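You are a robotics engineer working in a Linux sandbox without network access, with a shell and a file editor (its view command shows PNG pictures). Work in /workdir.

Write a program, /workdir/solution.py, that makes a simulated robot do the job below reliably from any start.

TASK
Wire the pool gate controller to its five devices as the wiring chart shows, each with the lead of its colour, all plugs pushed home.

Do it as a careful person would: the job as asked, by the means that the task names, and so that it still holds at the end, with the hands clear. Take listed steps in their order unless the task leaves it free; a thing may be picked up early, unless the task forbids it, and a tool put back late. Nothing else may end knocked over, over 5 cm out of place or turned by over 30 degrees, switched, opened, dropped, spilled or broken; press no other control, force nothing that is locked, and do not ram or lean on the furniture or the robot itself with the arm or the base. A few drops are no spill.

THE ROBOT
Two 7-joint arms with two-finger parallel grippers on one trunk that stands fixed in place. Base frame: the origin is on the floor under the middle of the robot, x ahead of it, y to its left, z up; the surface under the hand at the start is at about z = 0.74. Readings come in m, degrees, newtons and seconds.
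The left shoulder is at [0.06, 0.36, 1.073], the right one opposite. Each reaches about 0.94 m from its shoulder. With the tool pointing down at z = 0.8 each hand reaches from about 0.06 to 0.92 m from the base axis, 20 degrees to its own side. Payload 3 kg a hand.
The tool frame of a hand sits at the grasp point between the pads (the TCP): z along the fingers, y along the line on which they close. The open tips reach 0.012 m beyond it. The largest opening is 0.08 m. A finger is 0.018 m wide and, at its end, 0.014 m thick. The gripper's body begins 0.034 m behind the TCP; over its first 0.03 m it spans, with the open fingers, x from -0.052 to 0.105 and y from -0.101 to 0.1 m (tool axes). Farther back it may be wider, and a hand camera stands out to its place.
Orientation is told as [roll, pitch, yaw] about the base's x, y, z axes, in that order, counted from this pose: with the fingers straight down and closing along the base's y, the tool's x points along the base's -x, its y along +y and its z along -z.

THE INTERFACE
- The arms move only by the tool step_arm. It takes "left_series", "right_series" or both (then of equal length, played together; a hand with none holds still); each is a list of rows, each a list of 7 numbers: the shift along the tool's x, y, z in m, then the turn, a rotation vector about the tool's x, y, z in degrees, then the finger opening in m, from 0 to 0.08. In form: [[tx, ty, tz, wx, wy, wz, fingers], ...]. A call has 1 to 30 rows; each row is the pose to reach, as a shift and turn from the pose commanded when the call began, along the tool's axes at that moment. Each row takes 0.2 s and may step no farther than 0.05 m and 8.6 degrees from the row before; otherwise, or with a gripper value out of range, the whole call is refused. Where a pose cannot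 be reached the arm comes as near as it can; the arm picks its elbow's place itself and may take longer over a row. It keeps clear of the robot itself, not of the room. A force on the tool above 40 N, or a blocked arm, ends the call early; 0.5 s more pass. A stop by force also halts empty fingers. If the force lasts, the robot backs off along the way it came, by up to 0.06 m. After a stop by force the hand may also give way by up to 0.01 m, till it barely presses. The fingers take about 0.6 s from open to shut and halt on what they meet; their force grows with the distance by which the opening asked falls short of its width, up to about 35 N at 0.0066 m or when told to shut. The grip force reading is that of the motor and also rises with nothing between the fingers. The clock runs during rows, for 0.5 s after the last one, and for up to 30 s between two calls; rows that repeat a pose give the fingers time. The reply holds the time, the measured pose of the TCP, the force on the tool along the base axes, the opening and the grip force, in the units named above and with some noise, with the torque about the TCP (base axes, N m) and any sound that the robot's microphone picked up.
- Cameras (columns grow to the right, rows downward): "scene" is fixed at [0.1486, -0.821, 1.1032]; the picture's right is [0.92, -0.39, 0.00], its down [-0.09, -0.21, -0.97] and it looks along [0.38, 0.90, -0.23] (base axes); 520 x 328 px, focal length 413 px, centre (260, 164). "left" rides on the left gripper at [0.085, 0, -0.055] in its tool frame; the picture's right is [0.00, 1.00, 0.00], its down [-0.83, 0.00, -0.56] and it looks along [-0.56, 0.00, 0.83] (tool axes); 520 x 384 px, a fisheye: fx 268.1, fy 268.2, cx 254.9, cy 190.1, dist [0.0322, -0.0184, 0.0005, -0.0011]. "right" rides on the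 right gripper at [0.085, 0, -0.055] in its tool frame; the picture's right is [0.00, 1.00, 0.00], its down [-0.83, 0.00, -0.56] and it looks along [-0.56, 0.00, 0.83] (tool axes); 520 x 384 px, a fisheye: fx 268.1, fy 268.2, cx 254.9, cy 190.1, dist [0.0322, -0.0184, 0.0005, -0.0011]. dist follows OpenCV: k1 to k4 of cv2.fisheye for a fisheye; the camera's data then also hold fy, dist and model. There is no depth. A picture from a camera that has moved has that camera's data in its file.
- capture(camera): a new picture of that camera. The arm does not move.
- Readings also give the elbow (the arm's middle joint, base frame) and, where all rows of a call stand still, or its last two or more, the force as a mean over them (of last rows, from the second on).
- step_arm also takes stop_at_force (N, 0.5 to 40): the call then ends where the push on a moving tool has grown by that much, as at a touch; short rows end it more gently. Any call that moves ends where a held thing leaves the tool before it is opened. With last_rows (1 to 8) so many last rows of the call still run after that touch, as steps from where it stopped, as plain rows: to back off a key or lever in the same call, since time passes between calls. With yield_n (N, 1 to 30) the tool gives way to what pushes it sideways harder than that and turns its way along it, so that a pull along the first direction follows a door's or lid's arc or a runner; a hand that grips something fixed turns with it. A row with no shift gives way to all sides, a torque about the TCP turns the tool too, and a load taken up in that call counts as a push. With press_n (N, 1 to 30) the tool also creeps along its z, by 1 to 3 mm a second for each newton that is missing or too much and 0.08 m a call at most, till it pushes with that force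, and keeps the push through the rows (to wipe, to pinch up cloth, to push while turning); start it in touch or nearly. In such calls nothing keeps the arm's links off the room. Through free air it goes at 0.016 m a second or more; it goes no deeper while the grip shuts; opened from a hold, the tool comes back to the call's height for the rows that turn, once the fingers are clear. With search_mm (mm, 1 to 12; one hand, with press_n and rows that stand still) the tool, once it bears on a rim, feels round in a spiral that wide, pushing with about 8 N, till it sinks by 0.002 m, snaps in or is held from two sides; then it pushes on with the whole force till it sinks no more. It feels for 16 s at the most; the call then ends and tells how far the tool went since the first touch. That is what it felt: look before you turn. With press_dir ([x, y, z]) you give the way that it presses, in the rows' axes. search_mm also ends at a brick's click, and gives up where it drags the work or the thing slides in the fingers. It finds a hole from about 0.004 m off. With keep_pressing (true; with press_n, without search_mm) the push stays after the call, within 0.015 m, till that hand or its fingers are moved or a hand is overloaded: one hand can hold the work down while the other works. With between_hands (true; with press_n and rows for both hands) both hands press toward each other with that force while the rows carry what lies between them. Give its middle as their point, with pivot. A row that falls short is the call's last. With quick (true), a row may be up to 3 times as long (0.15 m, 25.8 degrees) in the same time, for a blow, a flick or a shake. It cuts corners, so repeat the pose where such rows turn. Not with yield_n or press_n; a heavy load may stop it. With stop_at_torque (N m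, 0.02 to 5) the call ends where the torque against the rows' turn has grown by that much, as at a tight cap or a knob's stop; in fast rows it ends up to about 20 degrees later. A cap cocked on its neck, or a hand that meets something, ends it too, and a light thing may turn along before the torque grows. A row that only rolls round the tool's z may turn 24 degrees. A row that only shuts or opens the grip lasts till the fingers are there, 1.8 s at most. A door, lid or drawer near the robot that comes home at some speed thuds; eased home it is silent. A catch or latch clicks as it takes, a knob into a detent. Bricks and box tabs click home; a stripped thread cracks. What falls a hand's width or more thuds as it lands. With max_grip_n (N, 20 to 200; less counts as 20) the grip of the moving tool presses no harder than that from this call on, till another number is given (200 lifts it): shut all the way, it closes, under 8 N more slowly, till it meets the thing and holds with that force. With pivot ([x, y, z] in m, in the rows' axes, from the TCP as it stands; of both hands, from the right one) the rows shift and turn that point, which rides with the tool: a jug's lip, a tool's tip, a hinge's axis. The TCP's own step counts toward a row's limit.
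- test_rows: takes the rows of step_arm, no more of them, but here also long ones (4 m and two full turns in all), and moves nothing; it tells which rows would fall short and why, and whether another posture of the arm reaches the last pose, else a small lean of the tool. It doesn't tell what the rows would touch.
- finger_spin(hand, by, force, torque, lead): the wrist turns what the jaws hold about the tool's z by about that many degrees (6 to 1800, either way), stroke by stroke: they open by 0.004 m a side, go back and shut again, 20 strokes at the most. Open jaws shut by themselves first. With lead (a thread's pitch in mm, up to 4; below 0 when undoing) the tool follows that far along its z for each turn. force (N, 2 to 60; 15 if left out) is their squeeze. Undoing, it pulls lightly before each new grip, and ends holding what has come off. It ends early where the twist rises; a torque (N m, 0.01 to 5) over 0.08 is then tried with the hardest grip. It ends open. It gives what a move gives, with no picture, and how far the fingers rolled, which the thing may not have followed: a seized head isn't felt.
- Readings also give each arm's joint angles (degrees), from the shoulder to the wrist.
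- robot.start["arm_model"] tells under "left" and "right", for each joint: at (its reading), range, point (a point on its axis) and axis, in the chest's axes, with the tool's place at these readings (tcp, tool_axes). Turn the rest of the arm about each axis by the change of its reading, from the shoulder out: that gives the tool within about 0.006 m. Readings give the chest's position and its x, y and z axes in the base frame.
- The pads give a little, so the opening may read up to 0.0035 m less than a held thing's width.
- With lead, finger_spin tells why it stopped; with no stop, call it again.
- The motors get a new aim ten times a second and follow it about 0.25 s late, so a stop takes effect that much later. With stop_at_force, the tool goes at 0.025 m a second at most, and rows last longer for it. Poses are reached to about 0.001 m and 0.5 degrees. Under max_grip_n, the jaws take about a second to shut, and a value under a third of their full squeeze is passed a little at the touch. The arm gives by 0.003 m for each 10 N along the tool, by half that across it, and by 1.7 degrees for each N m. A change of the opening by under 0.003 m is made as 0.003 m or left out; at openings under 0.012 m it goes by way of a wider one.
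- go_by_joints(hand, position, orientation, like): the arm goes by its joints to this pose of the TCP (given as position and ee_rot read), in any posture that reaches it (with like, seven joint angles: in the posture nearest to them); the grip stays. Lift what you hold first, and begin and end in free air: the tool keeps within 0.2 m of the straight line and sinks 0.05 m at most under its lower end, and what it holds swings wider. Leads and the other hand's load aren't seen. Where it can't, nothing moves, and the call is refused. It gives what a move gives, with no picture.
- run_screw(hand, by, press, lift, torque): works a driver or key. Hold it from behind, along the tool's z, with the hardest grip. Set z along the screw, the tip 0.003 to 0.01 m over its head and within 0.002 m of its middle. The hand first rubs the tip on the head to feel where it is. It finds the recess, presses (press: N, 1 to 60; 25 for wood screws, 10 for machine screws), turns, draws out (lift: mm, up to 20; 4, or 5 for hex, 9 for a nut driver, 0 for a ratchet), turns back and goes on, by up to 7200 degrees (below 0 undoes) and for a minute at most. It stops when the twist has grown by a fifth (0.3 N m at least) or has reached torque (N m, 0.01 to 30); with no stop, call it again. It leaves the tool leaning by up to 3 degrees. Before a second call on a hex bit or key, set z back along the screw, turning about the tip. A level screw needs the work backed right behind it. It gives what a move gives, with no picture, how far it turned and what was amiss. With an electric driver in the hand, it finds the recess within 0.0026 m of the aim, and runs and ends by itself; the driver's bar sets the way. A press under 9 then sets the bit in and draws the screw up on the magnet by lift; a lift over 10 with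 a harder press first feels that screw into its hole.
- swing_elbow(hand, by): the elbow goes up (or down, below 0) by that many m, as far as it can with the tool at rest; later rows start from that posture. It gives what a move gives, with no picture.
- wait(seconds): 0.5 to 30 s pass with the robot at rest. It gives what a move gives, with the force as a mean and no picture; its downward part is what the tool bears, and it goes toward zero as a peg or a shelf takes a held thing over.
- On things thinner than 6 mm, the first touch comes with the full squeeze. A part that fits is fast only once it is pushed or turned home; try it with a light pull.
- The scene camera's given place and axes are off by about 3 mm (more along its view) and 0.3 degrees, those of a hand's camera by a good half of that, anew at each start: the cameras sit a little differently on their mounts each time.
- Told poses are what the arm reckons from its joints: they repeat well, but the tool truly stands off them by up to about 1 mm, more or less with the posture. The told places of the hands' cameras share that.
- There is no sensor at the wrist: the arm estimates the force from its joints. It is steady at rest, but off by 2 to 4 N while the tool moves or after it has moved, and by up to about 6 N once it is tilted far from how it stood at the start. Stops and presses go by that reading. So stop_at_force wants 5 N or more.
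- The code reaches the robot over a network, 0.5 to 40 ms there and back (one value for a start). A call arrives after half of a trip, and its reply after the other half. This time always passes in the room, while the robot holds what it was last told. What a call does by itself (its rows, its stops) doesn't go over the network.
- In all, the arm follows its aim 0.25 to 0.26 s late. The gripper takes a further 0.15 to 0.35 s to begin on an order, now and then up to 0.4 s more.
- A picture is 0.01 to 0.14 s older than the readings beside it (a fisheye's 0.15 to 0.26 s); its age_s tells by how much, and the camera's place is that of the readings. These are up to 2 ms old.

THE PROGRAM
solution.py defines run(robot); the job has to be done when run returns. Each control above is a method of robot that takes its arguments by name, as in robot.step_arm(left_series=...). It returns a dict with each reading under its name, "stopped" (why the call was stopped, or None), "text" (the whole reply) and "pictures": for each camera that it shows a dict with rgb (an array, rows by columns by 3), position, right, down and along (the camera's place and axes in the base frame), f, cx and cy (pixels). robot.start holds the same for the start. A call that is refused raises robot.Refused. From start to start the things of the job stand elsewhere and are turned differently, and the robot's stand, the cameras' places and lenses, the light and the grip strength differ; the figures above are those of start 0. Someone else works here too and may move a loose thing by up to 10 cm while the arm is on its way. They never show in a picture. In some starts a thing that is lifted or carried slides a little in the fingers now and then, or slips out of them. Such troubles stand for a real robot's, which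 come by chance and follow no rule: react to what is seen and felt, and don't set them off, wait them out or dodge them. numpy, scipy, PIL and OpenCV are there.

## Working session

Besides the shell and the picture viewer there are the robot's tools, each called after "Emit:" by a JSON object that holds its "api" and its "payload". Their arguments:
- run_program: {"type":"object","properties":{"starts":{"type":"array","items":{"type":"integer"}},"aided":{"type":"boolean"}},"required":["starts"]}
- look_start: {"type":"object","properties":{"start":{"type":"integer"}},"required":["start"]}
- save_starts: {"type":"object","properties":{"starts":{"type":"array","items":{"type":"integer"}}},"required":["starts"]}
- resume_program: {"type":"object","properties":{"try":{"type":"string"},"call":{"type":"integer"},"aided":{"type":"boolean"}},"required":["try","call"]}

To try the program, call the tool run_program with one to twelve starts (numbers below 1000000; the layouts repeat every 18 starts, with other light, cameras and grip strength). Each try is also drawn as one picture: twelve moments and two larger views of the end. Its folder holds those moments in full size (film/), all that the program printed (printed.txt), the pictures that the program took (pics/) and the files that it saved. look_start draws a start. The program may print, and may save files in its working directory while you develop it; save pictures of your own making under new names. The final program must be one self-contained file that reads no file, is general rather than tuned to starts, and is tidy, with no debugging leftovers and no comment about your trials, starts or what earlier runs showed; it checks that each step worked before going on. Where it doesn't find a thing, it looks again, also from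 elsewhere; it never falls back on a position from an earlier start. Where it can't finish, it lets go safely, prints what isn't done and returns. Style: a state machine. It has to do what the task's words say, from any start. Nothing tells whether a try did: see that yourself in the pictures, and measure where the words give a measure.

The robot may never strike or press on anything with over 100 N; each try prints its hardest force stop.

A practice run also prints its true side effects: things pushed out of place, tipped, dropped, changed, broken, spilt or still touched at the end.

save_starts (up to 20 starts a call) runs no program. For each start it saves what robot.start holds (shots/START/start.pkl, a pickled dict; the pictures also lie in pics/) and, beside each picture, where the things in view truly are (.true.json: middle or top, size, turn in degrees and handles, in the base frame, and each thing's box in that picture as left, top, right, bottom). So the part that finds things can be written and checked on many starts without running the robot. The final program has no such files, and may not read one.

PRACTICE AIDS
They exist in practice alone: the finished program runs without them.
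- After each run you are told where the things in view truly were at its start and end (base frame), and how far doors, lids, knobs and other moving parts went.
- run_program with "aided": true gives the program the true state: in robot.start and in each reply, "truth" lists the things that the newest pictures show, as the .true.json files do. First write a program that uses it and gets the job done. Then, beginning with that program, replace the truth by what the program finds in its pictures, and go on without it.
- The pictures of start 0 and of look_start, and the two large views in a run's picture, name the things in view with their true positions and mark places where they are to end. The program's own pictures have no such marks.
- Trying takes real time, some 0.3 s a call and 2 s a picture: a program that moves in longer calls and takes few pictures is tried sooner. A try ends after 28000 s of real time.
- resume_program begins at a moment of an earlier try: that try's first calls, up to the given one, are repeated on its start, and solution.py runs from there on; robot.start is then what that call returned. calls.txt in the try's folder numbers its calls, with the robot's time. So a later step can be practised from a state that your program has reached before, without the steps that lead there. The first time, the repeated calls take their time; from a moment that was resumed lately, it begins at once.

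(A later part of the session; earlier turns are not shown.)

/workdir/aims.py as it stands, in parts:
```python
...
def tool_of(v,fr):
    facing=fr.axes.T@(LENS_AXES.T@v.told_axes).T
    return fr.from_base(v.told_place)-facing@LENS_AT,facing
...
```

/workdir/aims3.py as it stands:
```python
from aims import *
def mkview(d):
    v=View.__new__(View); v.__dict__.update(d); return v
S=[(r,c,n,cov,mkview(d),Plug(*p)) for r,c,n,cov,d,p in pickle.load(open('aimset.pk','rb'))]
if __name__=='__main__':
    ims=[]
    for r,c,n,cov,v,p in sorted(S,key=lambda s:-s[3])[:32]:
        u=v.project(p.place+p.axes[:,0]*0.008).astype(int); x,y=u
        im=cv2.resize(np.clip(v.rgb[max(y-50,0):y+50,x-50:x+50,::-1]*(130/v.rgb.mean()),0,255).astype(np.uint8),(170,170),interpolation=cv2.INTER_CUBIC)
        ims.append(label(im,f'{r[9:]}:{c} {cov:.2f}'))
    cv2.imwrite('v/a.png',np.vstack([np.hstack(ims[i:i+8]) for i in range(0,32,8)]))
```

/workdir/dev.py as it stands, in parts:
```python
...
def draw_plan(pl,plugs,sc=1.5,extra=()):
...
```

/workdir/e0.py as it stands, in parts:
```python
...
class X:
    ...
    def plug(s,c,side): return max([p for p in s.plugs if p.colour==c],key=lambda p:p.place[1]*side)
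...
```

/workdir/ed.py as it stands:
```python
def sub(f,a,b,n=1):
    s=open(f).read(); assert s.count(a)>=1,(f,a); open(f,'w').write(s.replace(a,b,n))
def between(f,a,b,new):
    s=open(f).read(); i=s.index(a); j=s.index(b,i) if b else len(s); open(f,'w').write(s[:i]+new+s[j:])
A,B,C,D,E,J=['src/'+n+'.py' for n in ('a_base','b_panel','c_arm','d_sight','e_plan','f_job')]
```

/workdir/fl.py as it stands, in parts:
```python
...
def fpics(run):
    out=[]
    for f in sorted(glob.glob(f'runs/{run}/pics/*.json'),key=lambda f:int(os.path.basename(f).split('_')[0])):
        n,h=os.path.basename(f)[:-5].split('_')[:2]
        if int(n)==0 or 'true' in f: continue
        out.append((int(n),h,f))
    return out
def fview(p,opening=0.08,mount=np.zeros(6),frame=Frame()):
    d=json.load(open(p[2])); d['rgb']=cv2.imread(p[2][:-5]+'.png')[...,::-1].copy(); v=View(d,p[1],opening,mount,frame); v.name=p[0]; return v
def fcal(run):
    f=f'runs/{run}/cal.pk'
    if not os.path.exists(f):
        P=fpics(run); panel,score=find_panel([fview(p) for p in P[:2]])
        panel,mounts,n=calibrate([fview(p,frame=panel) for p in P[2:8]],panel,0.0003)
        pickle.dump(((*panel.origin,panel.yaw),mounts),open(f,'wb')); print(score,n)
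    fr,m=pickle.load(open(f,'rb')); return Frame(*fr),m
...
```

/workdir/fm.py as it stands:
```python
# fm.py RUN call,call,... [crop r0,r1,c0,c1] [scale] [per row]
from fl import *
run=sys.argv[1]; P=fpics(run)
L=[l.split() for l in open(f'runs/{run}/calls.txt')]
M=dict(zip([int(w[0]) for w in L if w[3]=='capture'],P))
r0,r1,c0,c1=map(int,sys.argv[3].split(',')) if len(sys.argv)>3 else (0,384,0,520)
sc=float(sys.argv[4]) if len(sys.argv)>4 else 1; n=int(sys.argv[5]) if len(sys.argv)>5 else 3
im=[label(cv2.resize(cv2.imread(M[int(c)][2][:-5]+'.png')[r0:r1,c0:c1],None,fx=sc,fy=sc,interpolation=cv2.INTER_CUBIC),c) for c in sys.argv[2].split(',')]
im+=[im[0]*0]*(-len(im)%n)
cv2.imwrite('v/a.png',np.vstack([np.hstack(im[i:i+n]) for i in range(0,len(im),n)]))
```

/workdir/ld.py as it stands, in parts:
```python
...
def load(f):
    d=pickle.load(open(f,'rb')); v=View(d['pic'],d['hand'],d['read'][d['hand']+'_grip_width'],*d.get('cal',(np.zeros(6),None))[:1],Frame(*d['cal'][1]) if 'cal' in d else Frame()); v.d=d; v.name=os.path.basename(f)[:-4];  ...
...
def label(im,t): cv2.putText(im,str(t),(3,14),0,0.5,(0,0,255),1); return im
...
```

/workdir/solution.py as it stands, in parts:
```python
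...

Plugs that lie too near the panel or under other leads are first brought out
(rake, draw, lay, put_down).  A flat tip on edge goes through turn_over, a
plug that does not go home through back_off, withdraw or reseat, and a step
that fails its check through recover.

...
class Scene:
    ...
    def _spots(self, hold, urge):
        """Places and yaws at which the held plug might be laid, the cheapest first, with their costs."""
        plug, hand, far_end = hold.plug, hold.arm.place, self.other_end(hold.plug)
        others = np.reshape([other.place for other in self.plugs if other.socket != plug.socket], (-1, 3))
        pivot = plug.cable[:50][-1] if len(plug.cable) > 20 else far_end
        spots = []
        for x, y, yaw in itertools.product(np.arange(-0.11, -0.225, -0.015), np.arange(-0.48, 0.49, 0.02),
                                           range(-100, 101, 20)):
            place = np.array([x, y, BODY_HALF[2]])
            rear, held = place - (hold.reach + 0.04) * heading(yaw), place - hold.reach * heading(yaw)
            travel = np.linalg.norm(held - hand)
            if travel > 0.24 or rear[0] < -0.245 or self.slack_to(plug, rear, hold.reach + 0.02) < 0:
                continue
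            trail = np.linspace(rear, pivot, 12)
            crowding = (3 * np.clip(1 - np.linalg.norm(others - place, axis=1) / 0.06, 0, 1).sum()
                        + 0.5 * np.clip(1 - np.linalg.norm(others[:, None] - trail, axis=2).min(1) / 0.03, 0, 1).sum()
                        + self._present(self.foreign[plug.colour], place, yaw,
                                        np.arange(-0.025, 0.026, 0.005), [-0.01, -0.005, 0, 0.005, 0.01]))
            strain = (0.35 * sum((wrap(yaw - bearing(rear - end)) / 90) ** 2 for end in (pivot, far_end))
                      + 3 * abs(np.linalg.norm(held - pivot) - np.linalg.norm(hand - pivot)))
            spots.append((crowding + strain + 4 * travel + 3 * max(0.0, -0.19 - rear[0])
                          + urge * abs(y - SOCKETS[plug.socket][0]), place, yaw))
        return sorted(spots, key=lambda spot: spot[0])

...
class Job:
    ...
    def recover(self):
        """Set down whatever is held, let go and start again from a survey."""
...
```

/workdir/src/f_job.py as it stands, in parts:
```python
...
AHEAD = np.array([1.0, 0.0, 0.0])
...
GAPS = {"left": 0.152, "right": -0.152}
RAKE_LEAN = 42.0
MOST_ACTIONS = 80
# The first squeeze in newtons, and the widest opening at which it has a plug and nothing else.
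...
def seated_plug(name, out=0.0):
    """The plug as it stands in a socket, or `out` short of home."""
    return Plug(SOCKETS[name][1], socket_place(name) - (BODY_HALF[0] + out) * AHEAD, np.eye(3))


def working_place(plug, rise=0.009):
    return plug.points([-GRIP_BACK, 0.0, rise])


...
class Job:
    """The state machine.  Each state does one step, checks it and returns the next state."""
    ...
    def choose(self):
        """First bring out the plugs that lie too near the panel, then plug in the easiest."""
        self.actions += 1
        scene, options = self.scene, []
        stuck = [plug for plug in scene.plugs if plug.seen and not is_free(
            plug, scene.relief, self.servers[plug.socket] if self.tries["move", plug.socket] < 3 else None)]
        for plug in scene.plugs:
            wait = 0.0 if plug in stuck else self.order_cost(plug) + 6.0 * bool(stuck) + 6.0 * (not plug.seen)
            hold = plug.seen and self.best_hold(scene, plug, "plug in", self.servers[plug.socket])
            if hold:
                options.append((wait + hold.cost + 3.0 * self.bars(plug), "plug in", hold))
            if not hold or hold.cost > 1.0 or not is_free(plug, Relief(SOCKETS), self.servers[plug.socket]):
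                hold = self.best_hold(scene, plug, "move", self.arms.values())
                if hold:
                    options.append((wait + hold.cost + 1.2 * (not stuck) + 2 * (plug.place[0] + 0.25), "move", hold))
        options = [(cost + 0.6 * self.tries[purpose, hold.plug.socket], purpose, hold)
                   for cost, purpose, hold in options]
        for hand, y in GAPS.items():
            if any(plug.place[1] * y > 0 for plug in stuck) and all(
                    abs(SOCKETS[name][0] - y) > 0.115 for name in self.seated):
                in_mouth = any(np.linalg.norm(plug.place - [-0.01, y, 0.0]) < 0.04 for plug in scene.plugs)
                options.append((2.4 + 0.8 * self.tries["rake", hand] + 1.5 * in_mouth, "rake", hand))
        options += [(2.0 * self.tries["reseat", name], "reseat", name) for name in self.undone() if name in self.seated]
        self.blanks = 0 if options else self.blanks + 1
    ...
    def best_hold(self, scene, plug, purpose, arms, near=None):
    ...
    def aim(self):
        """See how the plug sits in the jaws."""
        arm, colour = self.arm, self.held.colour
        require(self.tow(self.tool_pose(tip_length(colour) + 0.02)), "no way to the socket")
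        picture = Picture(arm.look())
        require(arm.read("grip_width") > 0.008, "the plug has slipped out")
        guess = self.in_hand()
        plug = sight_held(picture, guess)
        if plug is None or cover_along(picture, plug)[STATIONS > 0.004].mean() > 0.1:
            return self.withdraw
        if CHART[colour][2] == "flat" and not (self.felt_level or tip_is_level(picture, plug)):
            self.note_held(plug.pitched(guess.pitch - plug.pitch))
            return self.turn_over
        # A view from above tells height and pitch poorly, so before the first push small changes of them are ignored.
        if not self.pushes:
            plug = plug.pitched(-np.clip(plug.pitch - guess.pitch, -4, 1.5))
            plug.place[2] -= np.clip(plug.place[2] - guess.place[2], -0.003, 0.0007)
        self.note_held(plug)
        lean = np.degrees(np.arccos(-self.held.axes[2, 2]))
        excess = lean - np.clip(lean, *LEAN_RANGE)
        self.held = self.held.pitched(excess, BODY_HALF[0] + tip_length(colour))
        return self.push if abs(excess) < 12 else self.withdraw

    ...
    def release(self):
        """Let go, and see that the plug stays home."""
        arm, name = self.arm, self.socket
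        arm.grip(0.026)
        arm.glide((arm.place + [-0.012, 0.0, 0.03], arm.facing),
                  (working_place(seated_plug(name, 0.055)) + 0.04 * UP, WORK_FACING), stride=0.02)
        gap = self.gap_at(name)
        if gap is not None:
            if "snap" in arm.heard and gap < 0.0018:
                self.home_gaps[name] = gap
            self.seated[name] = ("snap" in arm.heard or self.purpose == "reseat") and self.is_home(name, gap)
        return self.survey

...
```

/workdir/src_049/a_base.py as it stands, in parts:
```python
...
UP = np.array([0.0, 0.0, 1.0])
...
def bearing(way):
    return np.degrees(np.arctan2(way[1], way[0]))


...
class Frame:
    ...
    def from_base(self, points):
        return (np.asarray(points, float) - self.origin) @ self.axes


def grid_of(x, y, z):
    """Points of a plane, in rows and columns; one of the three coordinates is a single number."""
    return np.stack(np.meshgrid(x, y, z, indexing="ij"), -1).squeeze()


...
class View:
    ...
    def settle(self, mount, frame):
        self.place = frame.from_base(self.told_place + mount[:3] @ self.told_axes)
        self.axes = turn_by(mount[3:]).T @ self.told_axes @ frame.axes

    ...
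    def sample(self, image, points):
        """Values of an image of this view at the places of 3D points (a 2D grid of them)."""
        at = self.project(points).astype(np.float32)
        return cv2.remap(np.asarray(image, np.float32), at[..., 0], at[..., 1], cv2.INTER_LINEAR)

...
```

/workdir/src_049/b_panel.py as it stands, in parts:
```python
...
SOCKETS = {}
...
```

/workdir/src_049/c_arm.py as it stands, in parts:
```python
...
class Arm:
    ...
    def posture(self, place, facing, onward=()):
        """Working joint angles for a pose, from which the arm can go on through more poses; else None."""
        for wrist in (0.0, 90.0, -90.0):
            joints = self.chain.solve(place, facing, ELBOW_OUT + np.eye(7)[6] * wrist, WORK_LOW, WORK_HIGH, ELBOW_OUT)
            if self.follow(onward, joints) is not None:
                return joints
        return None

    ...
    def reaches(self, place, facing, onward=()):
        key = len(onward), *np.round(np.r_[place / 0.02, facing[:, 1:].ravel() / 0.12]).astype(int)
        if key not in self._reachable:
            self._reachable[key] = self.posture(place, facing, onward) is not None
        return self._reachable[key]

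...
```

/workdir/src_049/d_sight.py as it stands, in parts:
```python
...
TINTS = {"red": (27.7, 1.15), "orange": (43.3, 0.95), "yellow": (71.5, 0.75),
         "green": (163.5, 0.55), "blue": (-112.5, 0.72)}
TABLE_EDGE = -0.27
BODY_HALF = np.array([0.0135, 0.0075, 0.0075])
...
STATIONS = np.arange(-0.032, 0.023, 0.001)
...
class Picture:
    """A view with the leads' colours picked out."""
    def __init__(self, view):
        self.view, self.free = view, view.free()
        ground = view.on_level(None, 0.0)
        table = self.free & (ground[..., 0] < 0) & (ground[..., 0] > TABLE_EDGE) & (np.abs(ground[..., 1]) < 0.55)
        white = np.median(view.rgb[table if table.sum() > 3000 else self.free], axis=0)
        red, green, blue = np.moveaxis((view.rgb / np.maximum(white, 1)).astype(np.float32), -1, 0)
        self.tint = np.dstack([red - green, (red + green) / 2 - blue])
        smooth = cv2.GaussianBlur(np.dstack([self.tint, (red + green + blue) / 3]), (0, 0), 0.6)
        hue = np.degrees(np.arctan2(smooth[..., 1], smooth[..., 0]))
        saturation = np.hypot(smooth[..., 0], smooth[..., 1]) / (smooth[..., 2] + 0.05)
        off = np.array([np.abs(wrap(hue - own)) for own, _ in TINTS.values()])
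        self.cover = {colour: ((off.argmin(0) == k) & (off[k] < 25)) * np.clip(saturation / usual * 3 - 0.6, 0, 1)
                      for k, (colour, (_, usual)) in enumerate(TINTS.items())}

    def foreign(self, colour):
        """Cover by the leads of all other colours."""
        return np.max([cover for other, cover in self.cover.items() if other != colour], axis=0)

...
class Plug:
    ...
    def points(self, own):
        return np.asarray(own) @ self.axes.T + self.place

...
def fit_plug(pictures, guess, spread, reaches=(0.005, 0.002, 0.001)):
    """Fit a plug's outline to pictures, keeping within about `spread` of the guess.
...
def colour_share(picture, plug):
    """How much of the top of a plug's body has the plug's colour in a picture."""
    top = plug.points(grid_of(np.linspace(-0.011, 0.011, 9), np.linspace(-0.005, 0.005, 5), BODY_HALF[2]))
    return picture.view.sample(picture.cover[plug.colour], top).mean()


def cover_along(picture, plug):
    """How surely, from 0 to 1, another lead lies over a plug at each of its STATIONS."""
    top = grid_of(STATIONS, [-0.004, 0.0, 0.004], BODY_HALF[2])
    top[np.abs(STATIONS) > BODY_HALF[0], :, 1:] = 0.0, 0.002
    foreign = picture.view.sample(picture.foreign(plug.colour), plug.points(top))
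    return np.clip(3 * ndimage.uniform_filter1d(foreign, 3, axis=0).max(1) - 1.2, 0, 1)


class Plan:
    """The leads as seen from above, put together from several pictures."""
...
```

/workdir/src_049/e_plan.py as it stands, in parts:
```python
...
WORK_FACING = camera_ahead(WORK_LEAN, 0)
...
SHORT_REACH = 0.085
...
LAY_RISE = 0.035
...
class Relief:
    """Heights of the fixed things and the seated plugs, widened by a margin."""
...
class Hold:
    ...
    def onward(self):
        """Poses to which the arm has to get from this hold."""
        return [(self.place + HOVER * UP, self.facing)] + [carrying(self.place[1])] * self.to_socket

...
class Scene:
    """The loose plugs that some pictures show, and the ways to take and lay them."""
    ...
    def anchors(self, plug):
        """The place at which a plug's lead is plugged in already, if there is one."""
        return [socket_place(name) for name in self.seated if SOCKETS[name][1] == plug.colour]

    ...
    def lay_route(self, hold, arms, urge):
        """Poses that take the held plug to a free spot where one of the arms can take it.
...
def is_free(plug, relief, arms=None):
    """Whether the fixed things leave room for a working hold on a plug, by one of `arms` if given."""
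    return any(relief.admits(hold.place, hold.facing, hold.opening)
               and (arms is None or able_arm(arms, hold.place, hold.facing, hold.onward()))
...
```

View /workdir/v/a.png

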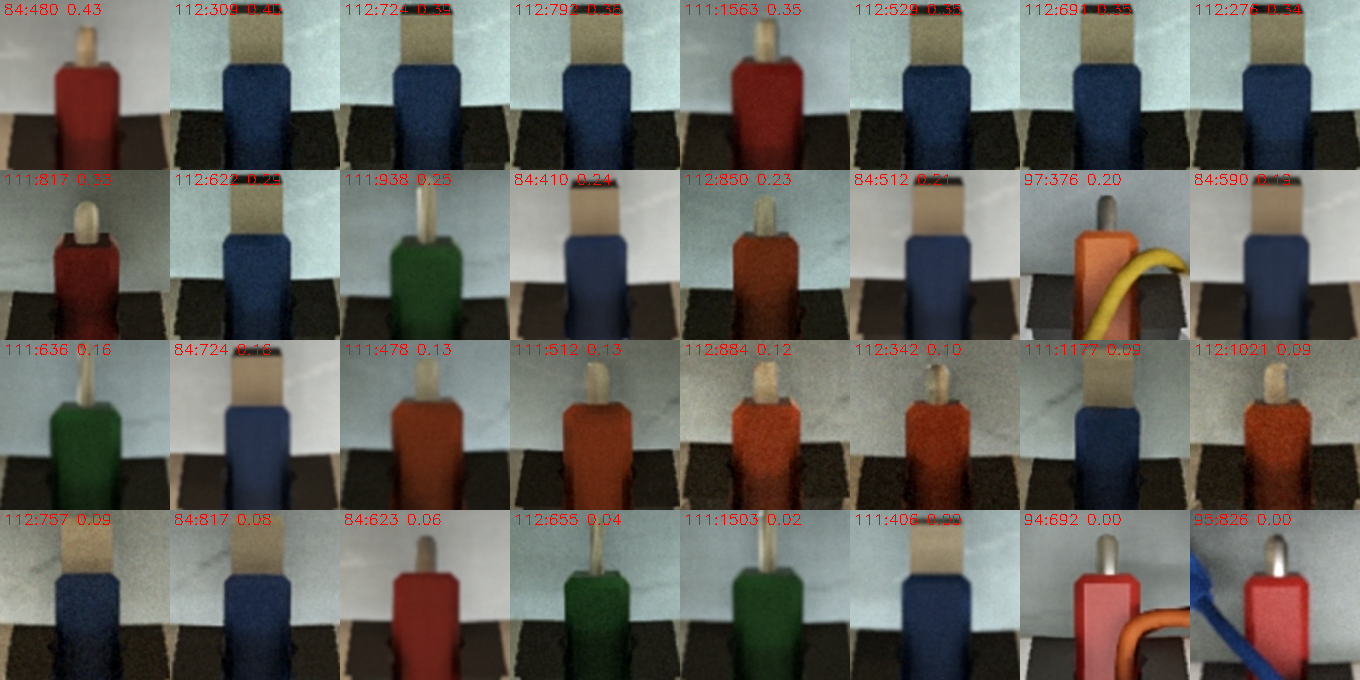

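```bash
cd /workdir && python3 - <<'EOF'
from ed import *
sub(D,'''        saturation = np.hypot(smooth[..., 0], smooth[..., 1]) / (smooth[..., 2] + 0.05)
''','''        self.saturation = np.hypot(smooth[..., 0], smooth[..., 1]) / (smooth[..., 2] + 0.05)
''')
sub(D,'''        self.cover = {colour: ((off.argmin(0) == k) & (off[k] < 25)) * np.clip(saturation / usual * 3 - 0.6, 0, 1)
''','''        self.cover = {colour: ((off.argmin(0) == k) & (off[k] < 25)) * np.clip(self.saturation / usual * 3 - 0.6, 0, 1)
''')
EOF
python3 - <<'EOF'
from aims3 import *
for r,c,n,cov,v,p in sorted(S,key=lambda s:-s[3])[:34]:
    pic=Picture(v)
    top=grid_of(np.arange(0.016,0.023,0.001),[0.0],0.002); 
    s=v.sample(pic.saturation,p.points(top.reshape(-1,1,3))).ravel()
    o={k:round(float(np.median(pic.saturation[m])),2) for k in TINTS if k!=p.colour and (m:=cv2.erode((pic.cover[k]>0.99).astype(np.uint8),np.ones((3,3)))>0).sum()>150}
    print(r[9:],c,p.colour,s.round(2).max(),np.median(s).round(2),o)
EOF
```

```text
84 480 red 0.41 0.39 {'orange': 0.65, 'yellow': 0.56}
112 309 blue 0.37 0.33 {'orange': 1.1, 'yellow': 0.48}
112 724 blue 0.34 0.33 {'orange': 0.61, 'yellow': 0.46, 'green': 0.76}
112 792 blue 0.34 0.32 {'orange': 0.6, 'yellow': 0.45, 'green': 0.75}
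111 1563 red 0.41 0.39 {'orange': 0.72, 'blue': 0.89}
112 529 blue 0.34 0.32 {'orange': 1.25, 'yellow': 0.47}
112 691 blue 0.35 0.32 {'orange': 0.62, 'yellow': 0.46, 'green': 0.76}
112 276 blue 0.34 0.33 {'orange': 1.07, 'yellow': 0.46}
111 817 red 0.31 0.28 {'orange': 1.16, 'blue': 0.93}
112 622 blue 0.34 0.33 {'orange': 0.6, 'yellow': 0.45}
111 938 green 0.29 0.29 {'red': 1.33, 'orange': 0.92, 'yellow': 1.0, 'blue': 0.87}
84 410 blue 0.31 0.3 {'red': 1.27, 'orange': 0.57, 'yellow': 0.46, 'green': 0.64}
112 850 orange 0.32 0.3 {'red': 1.52, 'yellow': 1.0, 'green': 0.68, 'blue': 0.77}
84 512 blue 0.32 0.3 {'orange': 0.56, 'yellow': 0.44, 'green': 0.63}
97 376 orange 0.21 0.18 {'yellow': 0.65, 'green': 0.66}
84 590 blue 0.3 0.29 {'red': 1.33, 'orange': 0.56, 'yellow': 0.44, 'green': 0.63}
111 636 green 0.29 0.27 {'orange': 1.23, 'yellow': 0.97, 'blue': 0.75}
84 724 blue 0.29 0.28 {'red': 1.15, 'orange': 0.56, 'yellow': 0.45, 'green': 0.64}
111 478 orange 0.29 0.29 {}
111 512 orange 0.29 0.28 {}
112 884 orange 0.34 0.3 {'yellow': 1.02, 'green': 0.68, 'blue': 0.72}
112 342 orange 0.32 0.3 {'yellow': 0.52, 'green': 0.55}
111 1177 blue 0.29 0.27 {'red': 1.46, 'orange': 1.16, 'yellow': 1.04, 'green': 0.65}
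112 1021 orange 0.34 0.27 {'yellow': 1.02, 'green': 0.72, 'blue': 0.77}
112 757 blue 0.29 0.29 {'orange': 1.25, 'yellow': 0.98, 'green': 0.66}
84 817 blue 0.28 0.27 {'red': 1.37, 'orange': 1.28, 'yellow': 0.96, 'green': 0.64}
84 623 red 0.33 0.24 {'orange': 0.64, 'yellow': 0.56}
112 655 green 0.28 0.26 {'yellow': 0.97}
111 1503 green 0.28 0.26 {'red': 0.95, 'orange': 0.84, 'yellow': 1.01, 'blue': 0.81}
111 406 blue 0.31 0.31 {'orange': 0.63, 'yellow': 0.48}
94 692 red 0.15 0.1 {'orange': 1.07, 'yellow': 0.74, 'green': 0.59, 'blue': 0.82}
95 826 red 0.19 0.12 {'orange': 0.7, 'yellow': 0.58, 'blue': 0.92}
103 559 red 0.16 0.07 {'orange': 1.23, 'yellow': 0.76, 'green': 0.62, 'blue': 0.85}
111 851 blue 0.59 0.56 {'red': 1.44, 'orange': 1.07, 'yellow': 0.5, 'green': 0.64}
```

```bash
cd /workdir && python3 - <<'EOF'
from ed import *
sub(D,'''    foreign = picture.view.sample(picture.foreign(plug.colour), plug.points(top))
''','''    foreign = picture.view.sample(picture.foreign(plug.colour), plug.points(top))
    # The metal tip may mirror a warm colour, though never as strong as a lead's.
    foreign[STATIONS > BODY_HALF[0]] *= picture.view.sample(picture.saturation, plug.points(top[STATIONS > BODY_HALF[0]])) > 0.5
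''')
EOF
cat > surv.py <<'EOF'
from aims import *
def surveys(run,upto=10**9):
    "groups of outlook pictures"
    fr,m=fcal(run); P=fpics(run); L=[l.split() for l in open(f'runs/{run}/calls.txt')]
    G=[]; cur=[]
    for c,p in list(zip([int(w[0]) for w in L if w[3]=='capture'],P))[8:]:
        if c>upto: break
        pos=fr.from_base(json.load(open(p[2]))['position'])
        if abs(pos[0]+0.2)<0.01 and pos[2]>0.2:
            v=fview(p,0.06,m[p[1]],fr); v.call=c; cur.append(v)
        elif cur: G.append(cur); cur=[]
    return G+[cur]*bool(cur)
if __name__=='__main__':
    ims=[]
    for g in surveys(sys.argv[1],int(sys.argv[2])):
        pl=Plan([Picture(v) for v in g[:3]],[]); ims.append(label(draw_plan(pl,[],0.66),g[-1].call))
    ims+=[ims[0]*0]*(-len(ims)%3)
    cv2.imwrite('v/a.png',np.vstack([np.hstack([cv2.copyMakeBorder(x,0,2,0,2,0) for x in ims[i:i+3]]) for i in range(0,len(ims),3)]))
EOF
python3 surv.py 049_start119 560
```

```text
(no output)
```

View /workdir/v/a.png

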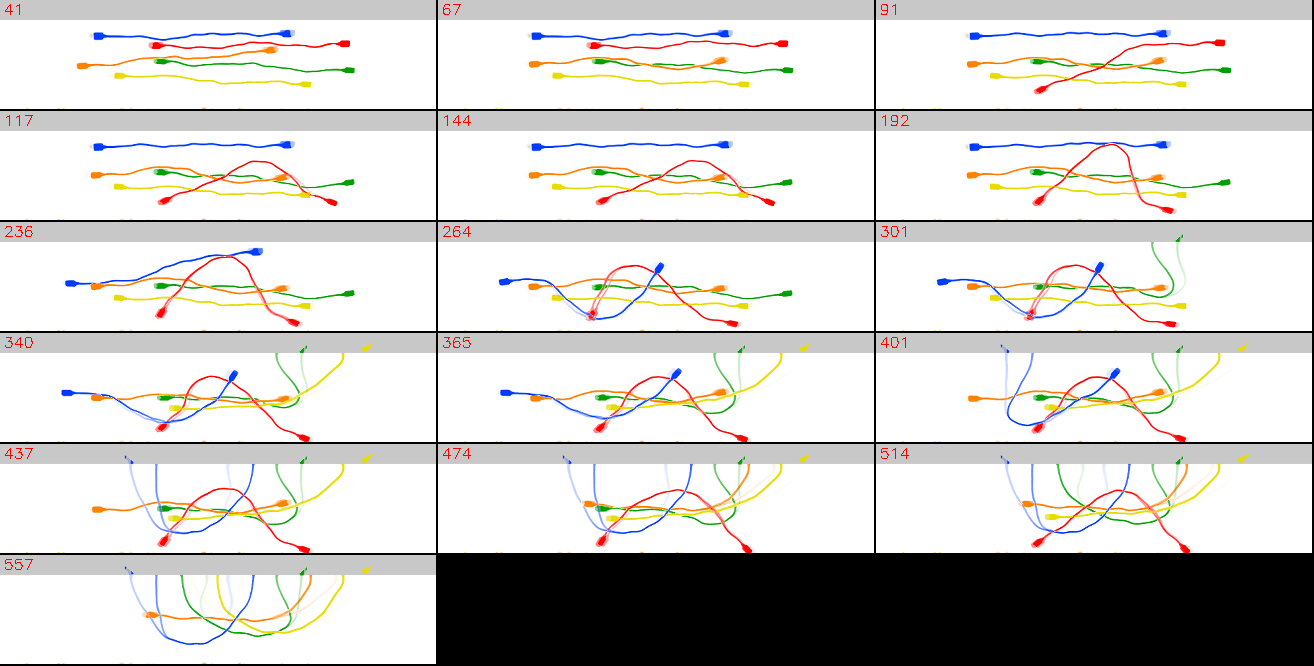

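```bash
cd /workdir && cat > gaps.py <<'EOF'
from aims import *
def gap_views(run):
    fr,m=fcal(run); P=fpics(run); L=[l.split() for l in open(f'runs/{run}/calls.txt')]
    out=[]
    for c,p in zip([int(w[0]) for w in L if w[3]=='capture'],P):
        d=json.load(open(p[2])); pos=fr.from_base(d['position'])
        if not(0.16<pos[2]<0.22 and -0.06<pos[0]<-0.01): continue
        v=fview(p,0.05,m[p[1]],fr); t,f=tool_of(v,fr)
        name=min(SOCKETS,key=lambda n:abs(SOCKETS[n][0]-t[1]))
        if abs(t[2]-0.099)>0.003 or abs(SOCKETS[name][0]-t[1])>0.003 or abs(t[0]+0.0765)>0.003: continue
        v.call=c; out.append((v,name))
    return out
def gap(v,name):
    pic=Picture(v); plug,sup=fit_plug([pic],seated_plug(name,0.002),np.array([5,1,0.1,0.1,0.3,2]),(0.008,0.003,0.001))
    return (round(-plug.points(BODY_HALF*AHEAD)[0]*1000,1),round(sup,2)) if colour_share(pic,plug)>0.4 else None
if __name__=='__main__':
    R=collections.defaultdict(list)
    for v,n in gap_views(sys.argv[1]):
        g=gap(v,n); R[n].append(f"{v.call}:{g and g[0]}")
    for n in R: print(n,*R[n])
EOF
python3 gaps.py 049_start111; python3 gaps.py 049_start114; python3 fm.py 049_start111 536,785,1527,1584,1629,1650,1755,1321 100,384,110,410 1.1 4
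```

```text
card reader 416:0.4 754:0.5 1230:1.9 1267:2.0 1280:0.6 1362:0.7
gate strike 451:1.8 764:1.8 1246:1.8 1384:1.7
exit button 581:9.5 597:9.5 609:1.5 761:1.8 1243:1.7 1381:1.4
network box 679:2.2 696:2.1 709:2.2 726:2.0 747:2.0 767:2.0 1050:2.2 1063:2.1 1202:2.1 1223:2.1 1249:2.0 1387:1.9
NETWORK 904:1.2 1233:1.5 1365:2.3 1405:2.2 1418:1.2
EXIT 983:None 1512:0.8
READER 1187:0.8 1240:0.9 1372:None 2379:0.9
STRIKE 1901:1.2
POWER 2037:1.4
exit button 298:0.2 1041:-0.0
network box 355:0.1 1047:0.2
gate strike 402:None 545:2.0 568:2.1 595:None 671:4.9 998:5.2 1008:0.2 1044:-0.2
EXIT 471:0.9 1022:0.8
NETWORK 507:1.1 1028:1.3
STRIKE 714:-0.6 1035:-0.4
card reader 794:0.8 1019:1.0
power supply 833:1.0 1016:1.0
POWER 919:0.9 1025:0.7
READER 983:-0.0 1038:0.1
```

View /workdir/v/a.png

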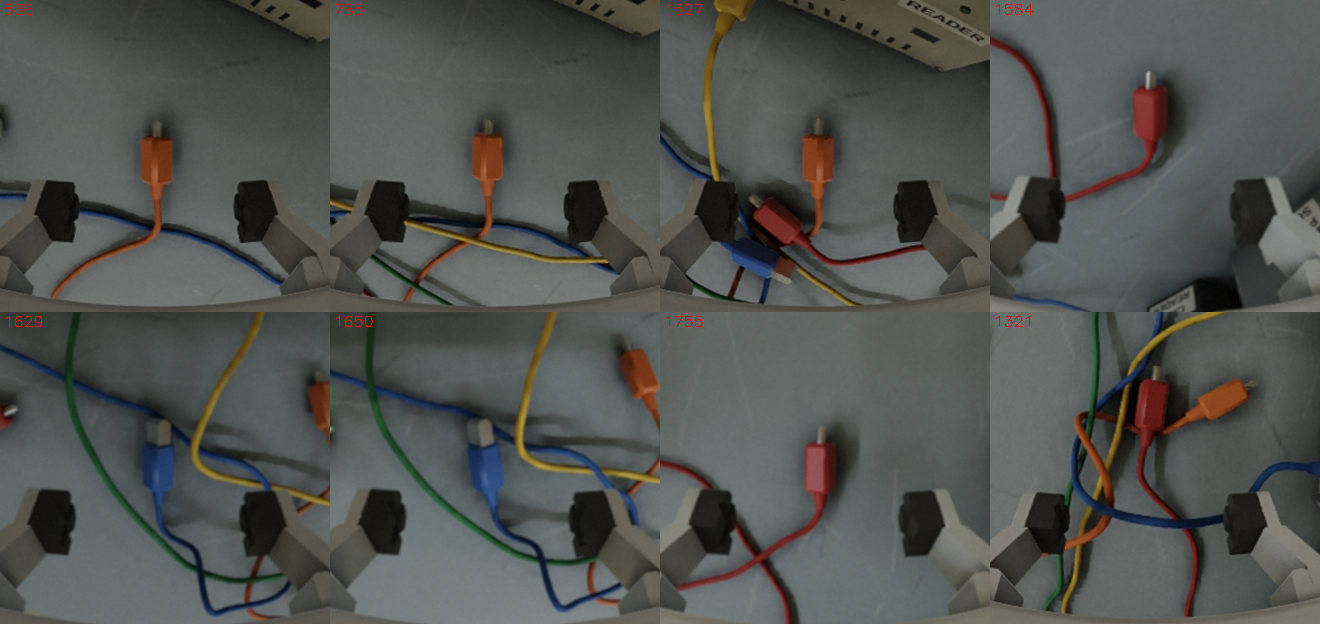

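```bash
cd /workdir && python3 - <<'EOF'
from ed import *
between(D,'''    foreign = picture.view.sample(picture.foreign(plug.colour), plug.points(top))''','''    return np.clip(3 * ndimage''','''    foreign, saturation = (picture.view.sample(image, plug.points(top))
                           for image in (picture.foreign(plug.colour), picture.saturation))
    # The metal tip may mirror a warm colour, though not one as strong as a lead's.
    foreign[(STATIONS > BODY_HALF[0])[:, None] & (saturation < 0.5)] = 0
''')
sub(J,'''        if plug is None or cover_along(picture, plug)[STATIONS > 0.004].mean() > 0.1:
            return self.withdraw
''','''        if plug is None or cover_along(picture, plug)[STATIONS > 0.004].mean() > 0.1:
            # A picture can mislead, so at every third doubt the light push is left to tell.
            self.tries["doubt", self.socket] += 1
            if self.tries["doubt", self.socket] % 3:
                return self.withdraw
            plug = plug or guess
''')
sub(J,'''            if "snap" in arm.heard and gap < 0.0018:''','''            if "snap" in arm.heard and gap < 0.0018 + 0.0004 * min(self.tries["reseat", name], 3):''')
sub(J,'''            if not hold or hold.cost > 1.0 or not is_free(plug, Relief(SOCKETS), self.servers[plug.socket]):
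                hold = self.best_hold(scene, plug, "move", self.arms.values())
                if hold:
                    options.append((wait + hold.cost + 1.2 * (not stuck) + 2 * (plug.place[0] + 0.25), "move", hold))
''','''            may_fall = plug.place[0] < BRINK and not scene.anchors(plug)
            if may_fall or not (hold and hold.cost <= 1.0 and is_free(plug, Relief(SOCKETS), self.servers[plug.socket])):
                hold = self.best_hold(scene, plug, "move", self.arms.values())
                wait = -1.0 if may_fall else wait + 1.2 * (not stuck) + 2 * (plug.place[0] + 0.25)
                if hold:
                    options.append((wait + hold.cost, "move", hold))
''')
sub(J,'''        """First bring out the plugs that lie too near the panel, then plug in the easiest."""''','''        """First move the plugs that lie too near the table's edge or the panel, then plug in the easiest."""''')
sub(J,'''RAKE_LEAN = 42.0
''','''BRINK = TABLE_EDGE + 0.025
RAKE_LEAN = 42.0
''')
EOF
awk 'length>120{print FILENAME": "$0}' src/*.py
python3 - <<'EOF'
from aims3 import *
print([(r[9:],c,round(cover_along(Picture(v),p)[STATIONS>0.004].mean(),2)) for r,c,n,cov,v,p in sorted(S,key=lambda s:-s[3]) if cover_along(Picture(v),p)[STATIONS>0.004].mean()>0.02])
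EOF
grep -c "more than" runs/03[79]_*/printed.txt runs/049_*/printed.txt | grep -v ":0" | tr '\n' ' '
```

```text
src/f_job.py:             if may_fall or not (hold and hold.cost <= 1.0 and is_free(plug, Relief(SOCKETS), self.servers[plug.socket])):
[('111', 817, np.float32(0.14)), ('111', 938, np.float32(0.03)), ('97', 376, np.float32(0.2))]
runs/037_start89/printed.txt:2 runs/037_start91/printed.txt:3 runs/039_start101/printed.txt:4 runs/039_start96/printed.txt:1 runs/049_start111/printed.txt:7 runs/049_start112/printed.txt:3 runs/049_start113/printed.txt:1 runs/049_start114/printed.txt:2 
```

```bash
cd /workdir && python3 - <<'EOF'
from ed import *
sub(J,'''            if may_fall or not (hold and hold.cost <= 1.0 and is_free(plug, Relief(SOCKETS), self.servers[plug.socket])):
''','''            easy = hold and hold.cost <= 1.0 and is_free(plug, Relief(SOCKETS), self.servers[plug.socket])
            if may_fall or not easy:
''')
EOF
awk 'length>120{print FILENAME": "$0}' src/*.py; ls shots | tr '\n' ' '; cat > ch119.py <<'EOF'
from surv import *
run='049_start119'; fr,m=fcal(run)
class R(FakeRobot): Refused=RuntimeError
j=Job(R(11))
for h,a in j.arms.items(): a.settle(m[h],fr)
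for name in SOCKETS: j.servers[name]=[arm for arm in j.arms.values() if all(arm.reaches(working_place(seated_plug(name, out)), WORK_FACING) for out in (-0.01, 0.06))]
seat={301:['exit button'],340:['exit button','network box'],514:['exit button','network box','card reader','READER','gate strike','EXIT']}
for g in surveys(run,520):
    c=g[-1].call
    if c not in (144,192,236,264,340,514): continue
    j.seated={n:True for n in seat.get(c,[])}; j.tries.clear()
    j.scene=Scene([Picture(v) for v in g],j.seated,[]); j.choose(); h=j.hold
    print(c,[(p.place[:2]*1000).round().tolist() for p in j.scene.plugs if p.colour=='red'],j.purpose,h and (h.plug.colour,h.plug.socket,h.reach,h.yaw,round(h.cost,2),h.arm.hand))
    if j.purpose=='move' and h.reach<SHORT_REACH:
        a=h.arm; a.place,a.facing=h.place+LAY_RISE*UP,h.facing; a.reply=dict(a.reply); a.reply[a.hand+'_joint angles']=a.posture(h.place,h.facing,h.onward()).tolist()
        r=j.scene.lay_route(h,j.servers[h.plug.socket],1.0); print('   ->',r and ((r[-1][0]*1000).round(),round(bearing(r[-1][1][:,2]))))
EOF
time python3 ch119.py
```

```text
0 1 10 11 12 13 14 15 16 17 18 19 2 20 21 22 23 24 25 26 27 28 29 3 30 31 32 33 34 35 4 44 5 6 62 7 8 9 144 [[-218.0, -347.0], [-214.0, 160.0]] move ('red', 'POWER', 0.008, -111, np.float64(0.04), 'right')
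   -> (array([-216., -332.,   16.]), -80)
192 [[-243.0, -230.0], [-215.0, 166.0]] move ('red', 'POWER', 0.008, -108, np.float64(0.04), 'right')
   -> (array([-216., -192.,   16.]), -80)
236 [[-246.0, -234.0], [-218.0, 171.0]] move ('red', 'POWER', 0.008, -112, np.float64(0.04), 'right')
   -> (array([-216., -192.,   16.]), -80)
264 [[-248.0, -236.0], [-224.0, 193.0]] move ('red', 'POWER', 0.008, -102, np.float64(0.04), 'right')
   -> (array([-216., -192.,   16.]), -80)
340 [[-259.0, -265.0], [-226.0, 166.0]] move ('red', 'POWER', 0.008, -112, np.float64(0.04), 'right')
   -> (array([-216., -272.,   16.]), -80)
514 [[-260.0, -280.0], [-241.0, 168.0]] move ('red', 'POWER', 0.008, -136, np.float64(0.04), 'right')
   -> (array([-186., -312.,   16.]), -80)
real	0m18.375s
user	0m18.389s
sys	0m0.354s
```

```bash
cd /workdir && python3 - <<'EOF'
from ed import *
sub(E,'''            spots.append((crowding + strain + 4 * travel + 3 * max(0.0, -0.19 - rear[0])
                          + urge * abs(y - SOCKETS[plug.socket][0]), place, yaw))
''','''            near_edge = 3 * max(0.0, -0.19 - rear[0]) + 15 * max(0.0, -0.185 - x) * (not self.anchors(plug))
            spots.append((crowding + strain + 4 * travel + near_edge + urge * abs(y - SOCKETS[plug.socket][0]),
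                          place, yaw))
''')
sub(A,'''Plugs that lie too near the panel or under other leads are first brought out
(rake, draw, lay, put_down).  A flat tip on edge goes through turn_over, a
plug that does not go home through back_off, withdraw or reseat, and a step
that fails its check through recover.''','''Plugs that lie too near the panel or the table's edge, or under other leads,
are first moved (rake, draw, lay, put_down).  A flat tip on edge goes through
turn_over, a plug that does not go home through back_off, withdraw or reseat,
and a step that fails its check through recover.''')
EOF
python3 ch119.py | cut -c1-110; cat src/[a-f]_*.py > solution.py; awk 'length>120' solution.py; python3 -c "import solution"; rm -rf src_050; cp -r src src_050; diff -r src_049 src | grep '^[<>]' | cut -c1-140
```

```text
144 [[-218.0, -347.0], [-214.0, 160.0]] move ('red', 'POWER', 0.008, -111, np.float64(0.04), 'right')
   -> (array([-144., -313.,   16.]), -60)
192 [[-243.0, -230.0], [-215.0, 166.0]] move ('red', 'POWER', 0.008, -108, np.float64(0.04), 'right')
   -> (array([-144., -293.,   16.]), -60)
236 [[-246.0, -234.0], [-218.0, 171.0]] move ('red', 'POWER', 0.008, -112, np.float64(0.04), 'right')
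   -> (array([-144., -293.,   16.]), -60)
264 [[-248.0, -236.0], [-224.0, 193.0]] move ('red', 'POWER', 0.008, -102, np.float64(0.04), 'right')
   -> (array([-216., -192.,   16.]), -80)
340 [[-259.0, -265.0], [-226.0, 166.0]] move ('red', 'POWER', 0.008, -112, np.float64(0.04), 'right')
   -> (array([-186., -272.,   16.]), -80)
514 [[-260.0, -280.0], [-241.0, 168.0]] move ('red', 'POWER', 0.008, -136, np.float64(0.04), 'right')
   -> (array([-186., -312.,   16.]), -80)
< Plugs that lie too near the panel or under other leads are first brought out
< (rake, draw, lay, put_down).  A flat tip on edge goes through turn_over, a
< plug that does not go home through back_off, withdraw or reseat, and a step
< that fails its check through recover.
> Plugs that lie too near the panel or the table's edge, or under other leads,
> are first moved (rake, draw, lay, put_down).  A flat tip on edge goes through
> turn_over, a plug that does not go home through back_off, withdraw or reseat,
> and a step that fails its check through recover.
<         saturation = np.hypot(smooth[..., 0], smooth[..., 1]) / (smooth[..., 2] + 0.05)
>         self.saturation = np.hypot(smooth[..., 0], smooth[..., 1]) / (smooth[..., 2] + 0.05)
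<         self.cover = {colour: ((off.argmin(0) == k) & (off[k] < 25)) * np.clip(saturation / usual * 3 - 0.6, 0, 1)
>         self.cover = {colour: ((off.argmin(0) == k) & (off[k] < 25)) * np.clip(self.saturation / usual * 3 - 0.6, 0, 1)
<     foreign = picture.view.sample(picture.foreign(plug.colour), plug.points(top))
>     foreign, saturation = (picture.view.sample(image, plug.points(top))
>                            for image in (picture.foreign(plug.colour), picture.saturation))
>     # The metal tip may mirror a warm colour, though not one as strong as a lead's.
>     foreign[(STATIONS > BODY_HALF[0])[:, None] & (saturation < 0.5)] = 0
<             spots.append((crowding + strain + 4 * travel + 3 * max(0.0, -0.19 - rear[0])
<                           + urge * abs(y - SOCKETS[plug.socket][0]), place, yaw))
>             near_edge = 3 * max(0.0, -0.19 - rear[0]) + 15 * max(0.0, -0.185 - x) * (not self.anchors(plug))
>             spots.append((crowding + strain + 4 * travel + near_edge + urge * abs(y - SOCKETS[plug.socket][0]),
>                           place, yaw))
> BRINK = TABLE_EDGE + 0.025
<         """First bring out the plugs that lie too near the panel, then plug in the easiest."""
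>         """First move the plugs that lie too near the table's edge or the panel, then plug in the easiest."""
<             if not hold or hold.cost > 1.0 or not is_free(plug, Relief(SOCKETS), self.servers[plug.socket]):
>             may_fall = plug.place[0] < BRINK and not scene.anchors(plug)
>             easy = hold and hold.cost <= 1.0 and is_free(plug, Relief(SOCKETS), self.servers[plug.socket])
>             if may_fall or not easy:
>                 wait = -1.0 if may_fall else wait + 1.2 * (not stuck) + 2 * (plug.place[0] + 0.25)
<                     options.append((wait + hold.cost + 1.2 * (not stuck) + 2 * (plug.place[0] + 0.25), "move", hold))
>                     options.append((wait + hold.cost, "move", hold))
<             return self.withdraw
>             # A picture can mislead, so at every third doubt the light push is left to tell.
>             self.tries["doubt", self.socket] += 1
>             if self.tries["doubt", self.socket] % 3:
>                 return self.withdraw
>             plug = plug or guess
<             if "snap" in arm.heard and gap < 0.0018:
>             if "snap" in arm.heard and gap < 0.0018 + 0.0004 * min(self.tries["reseat", name], 3):
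```

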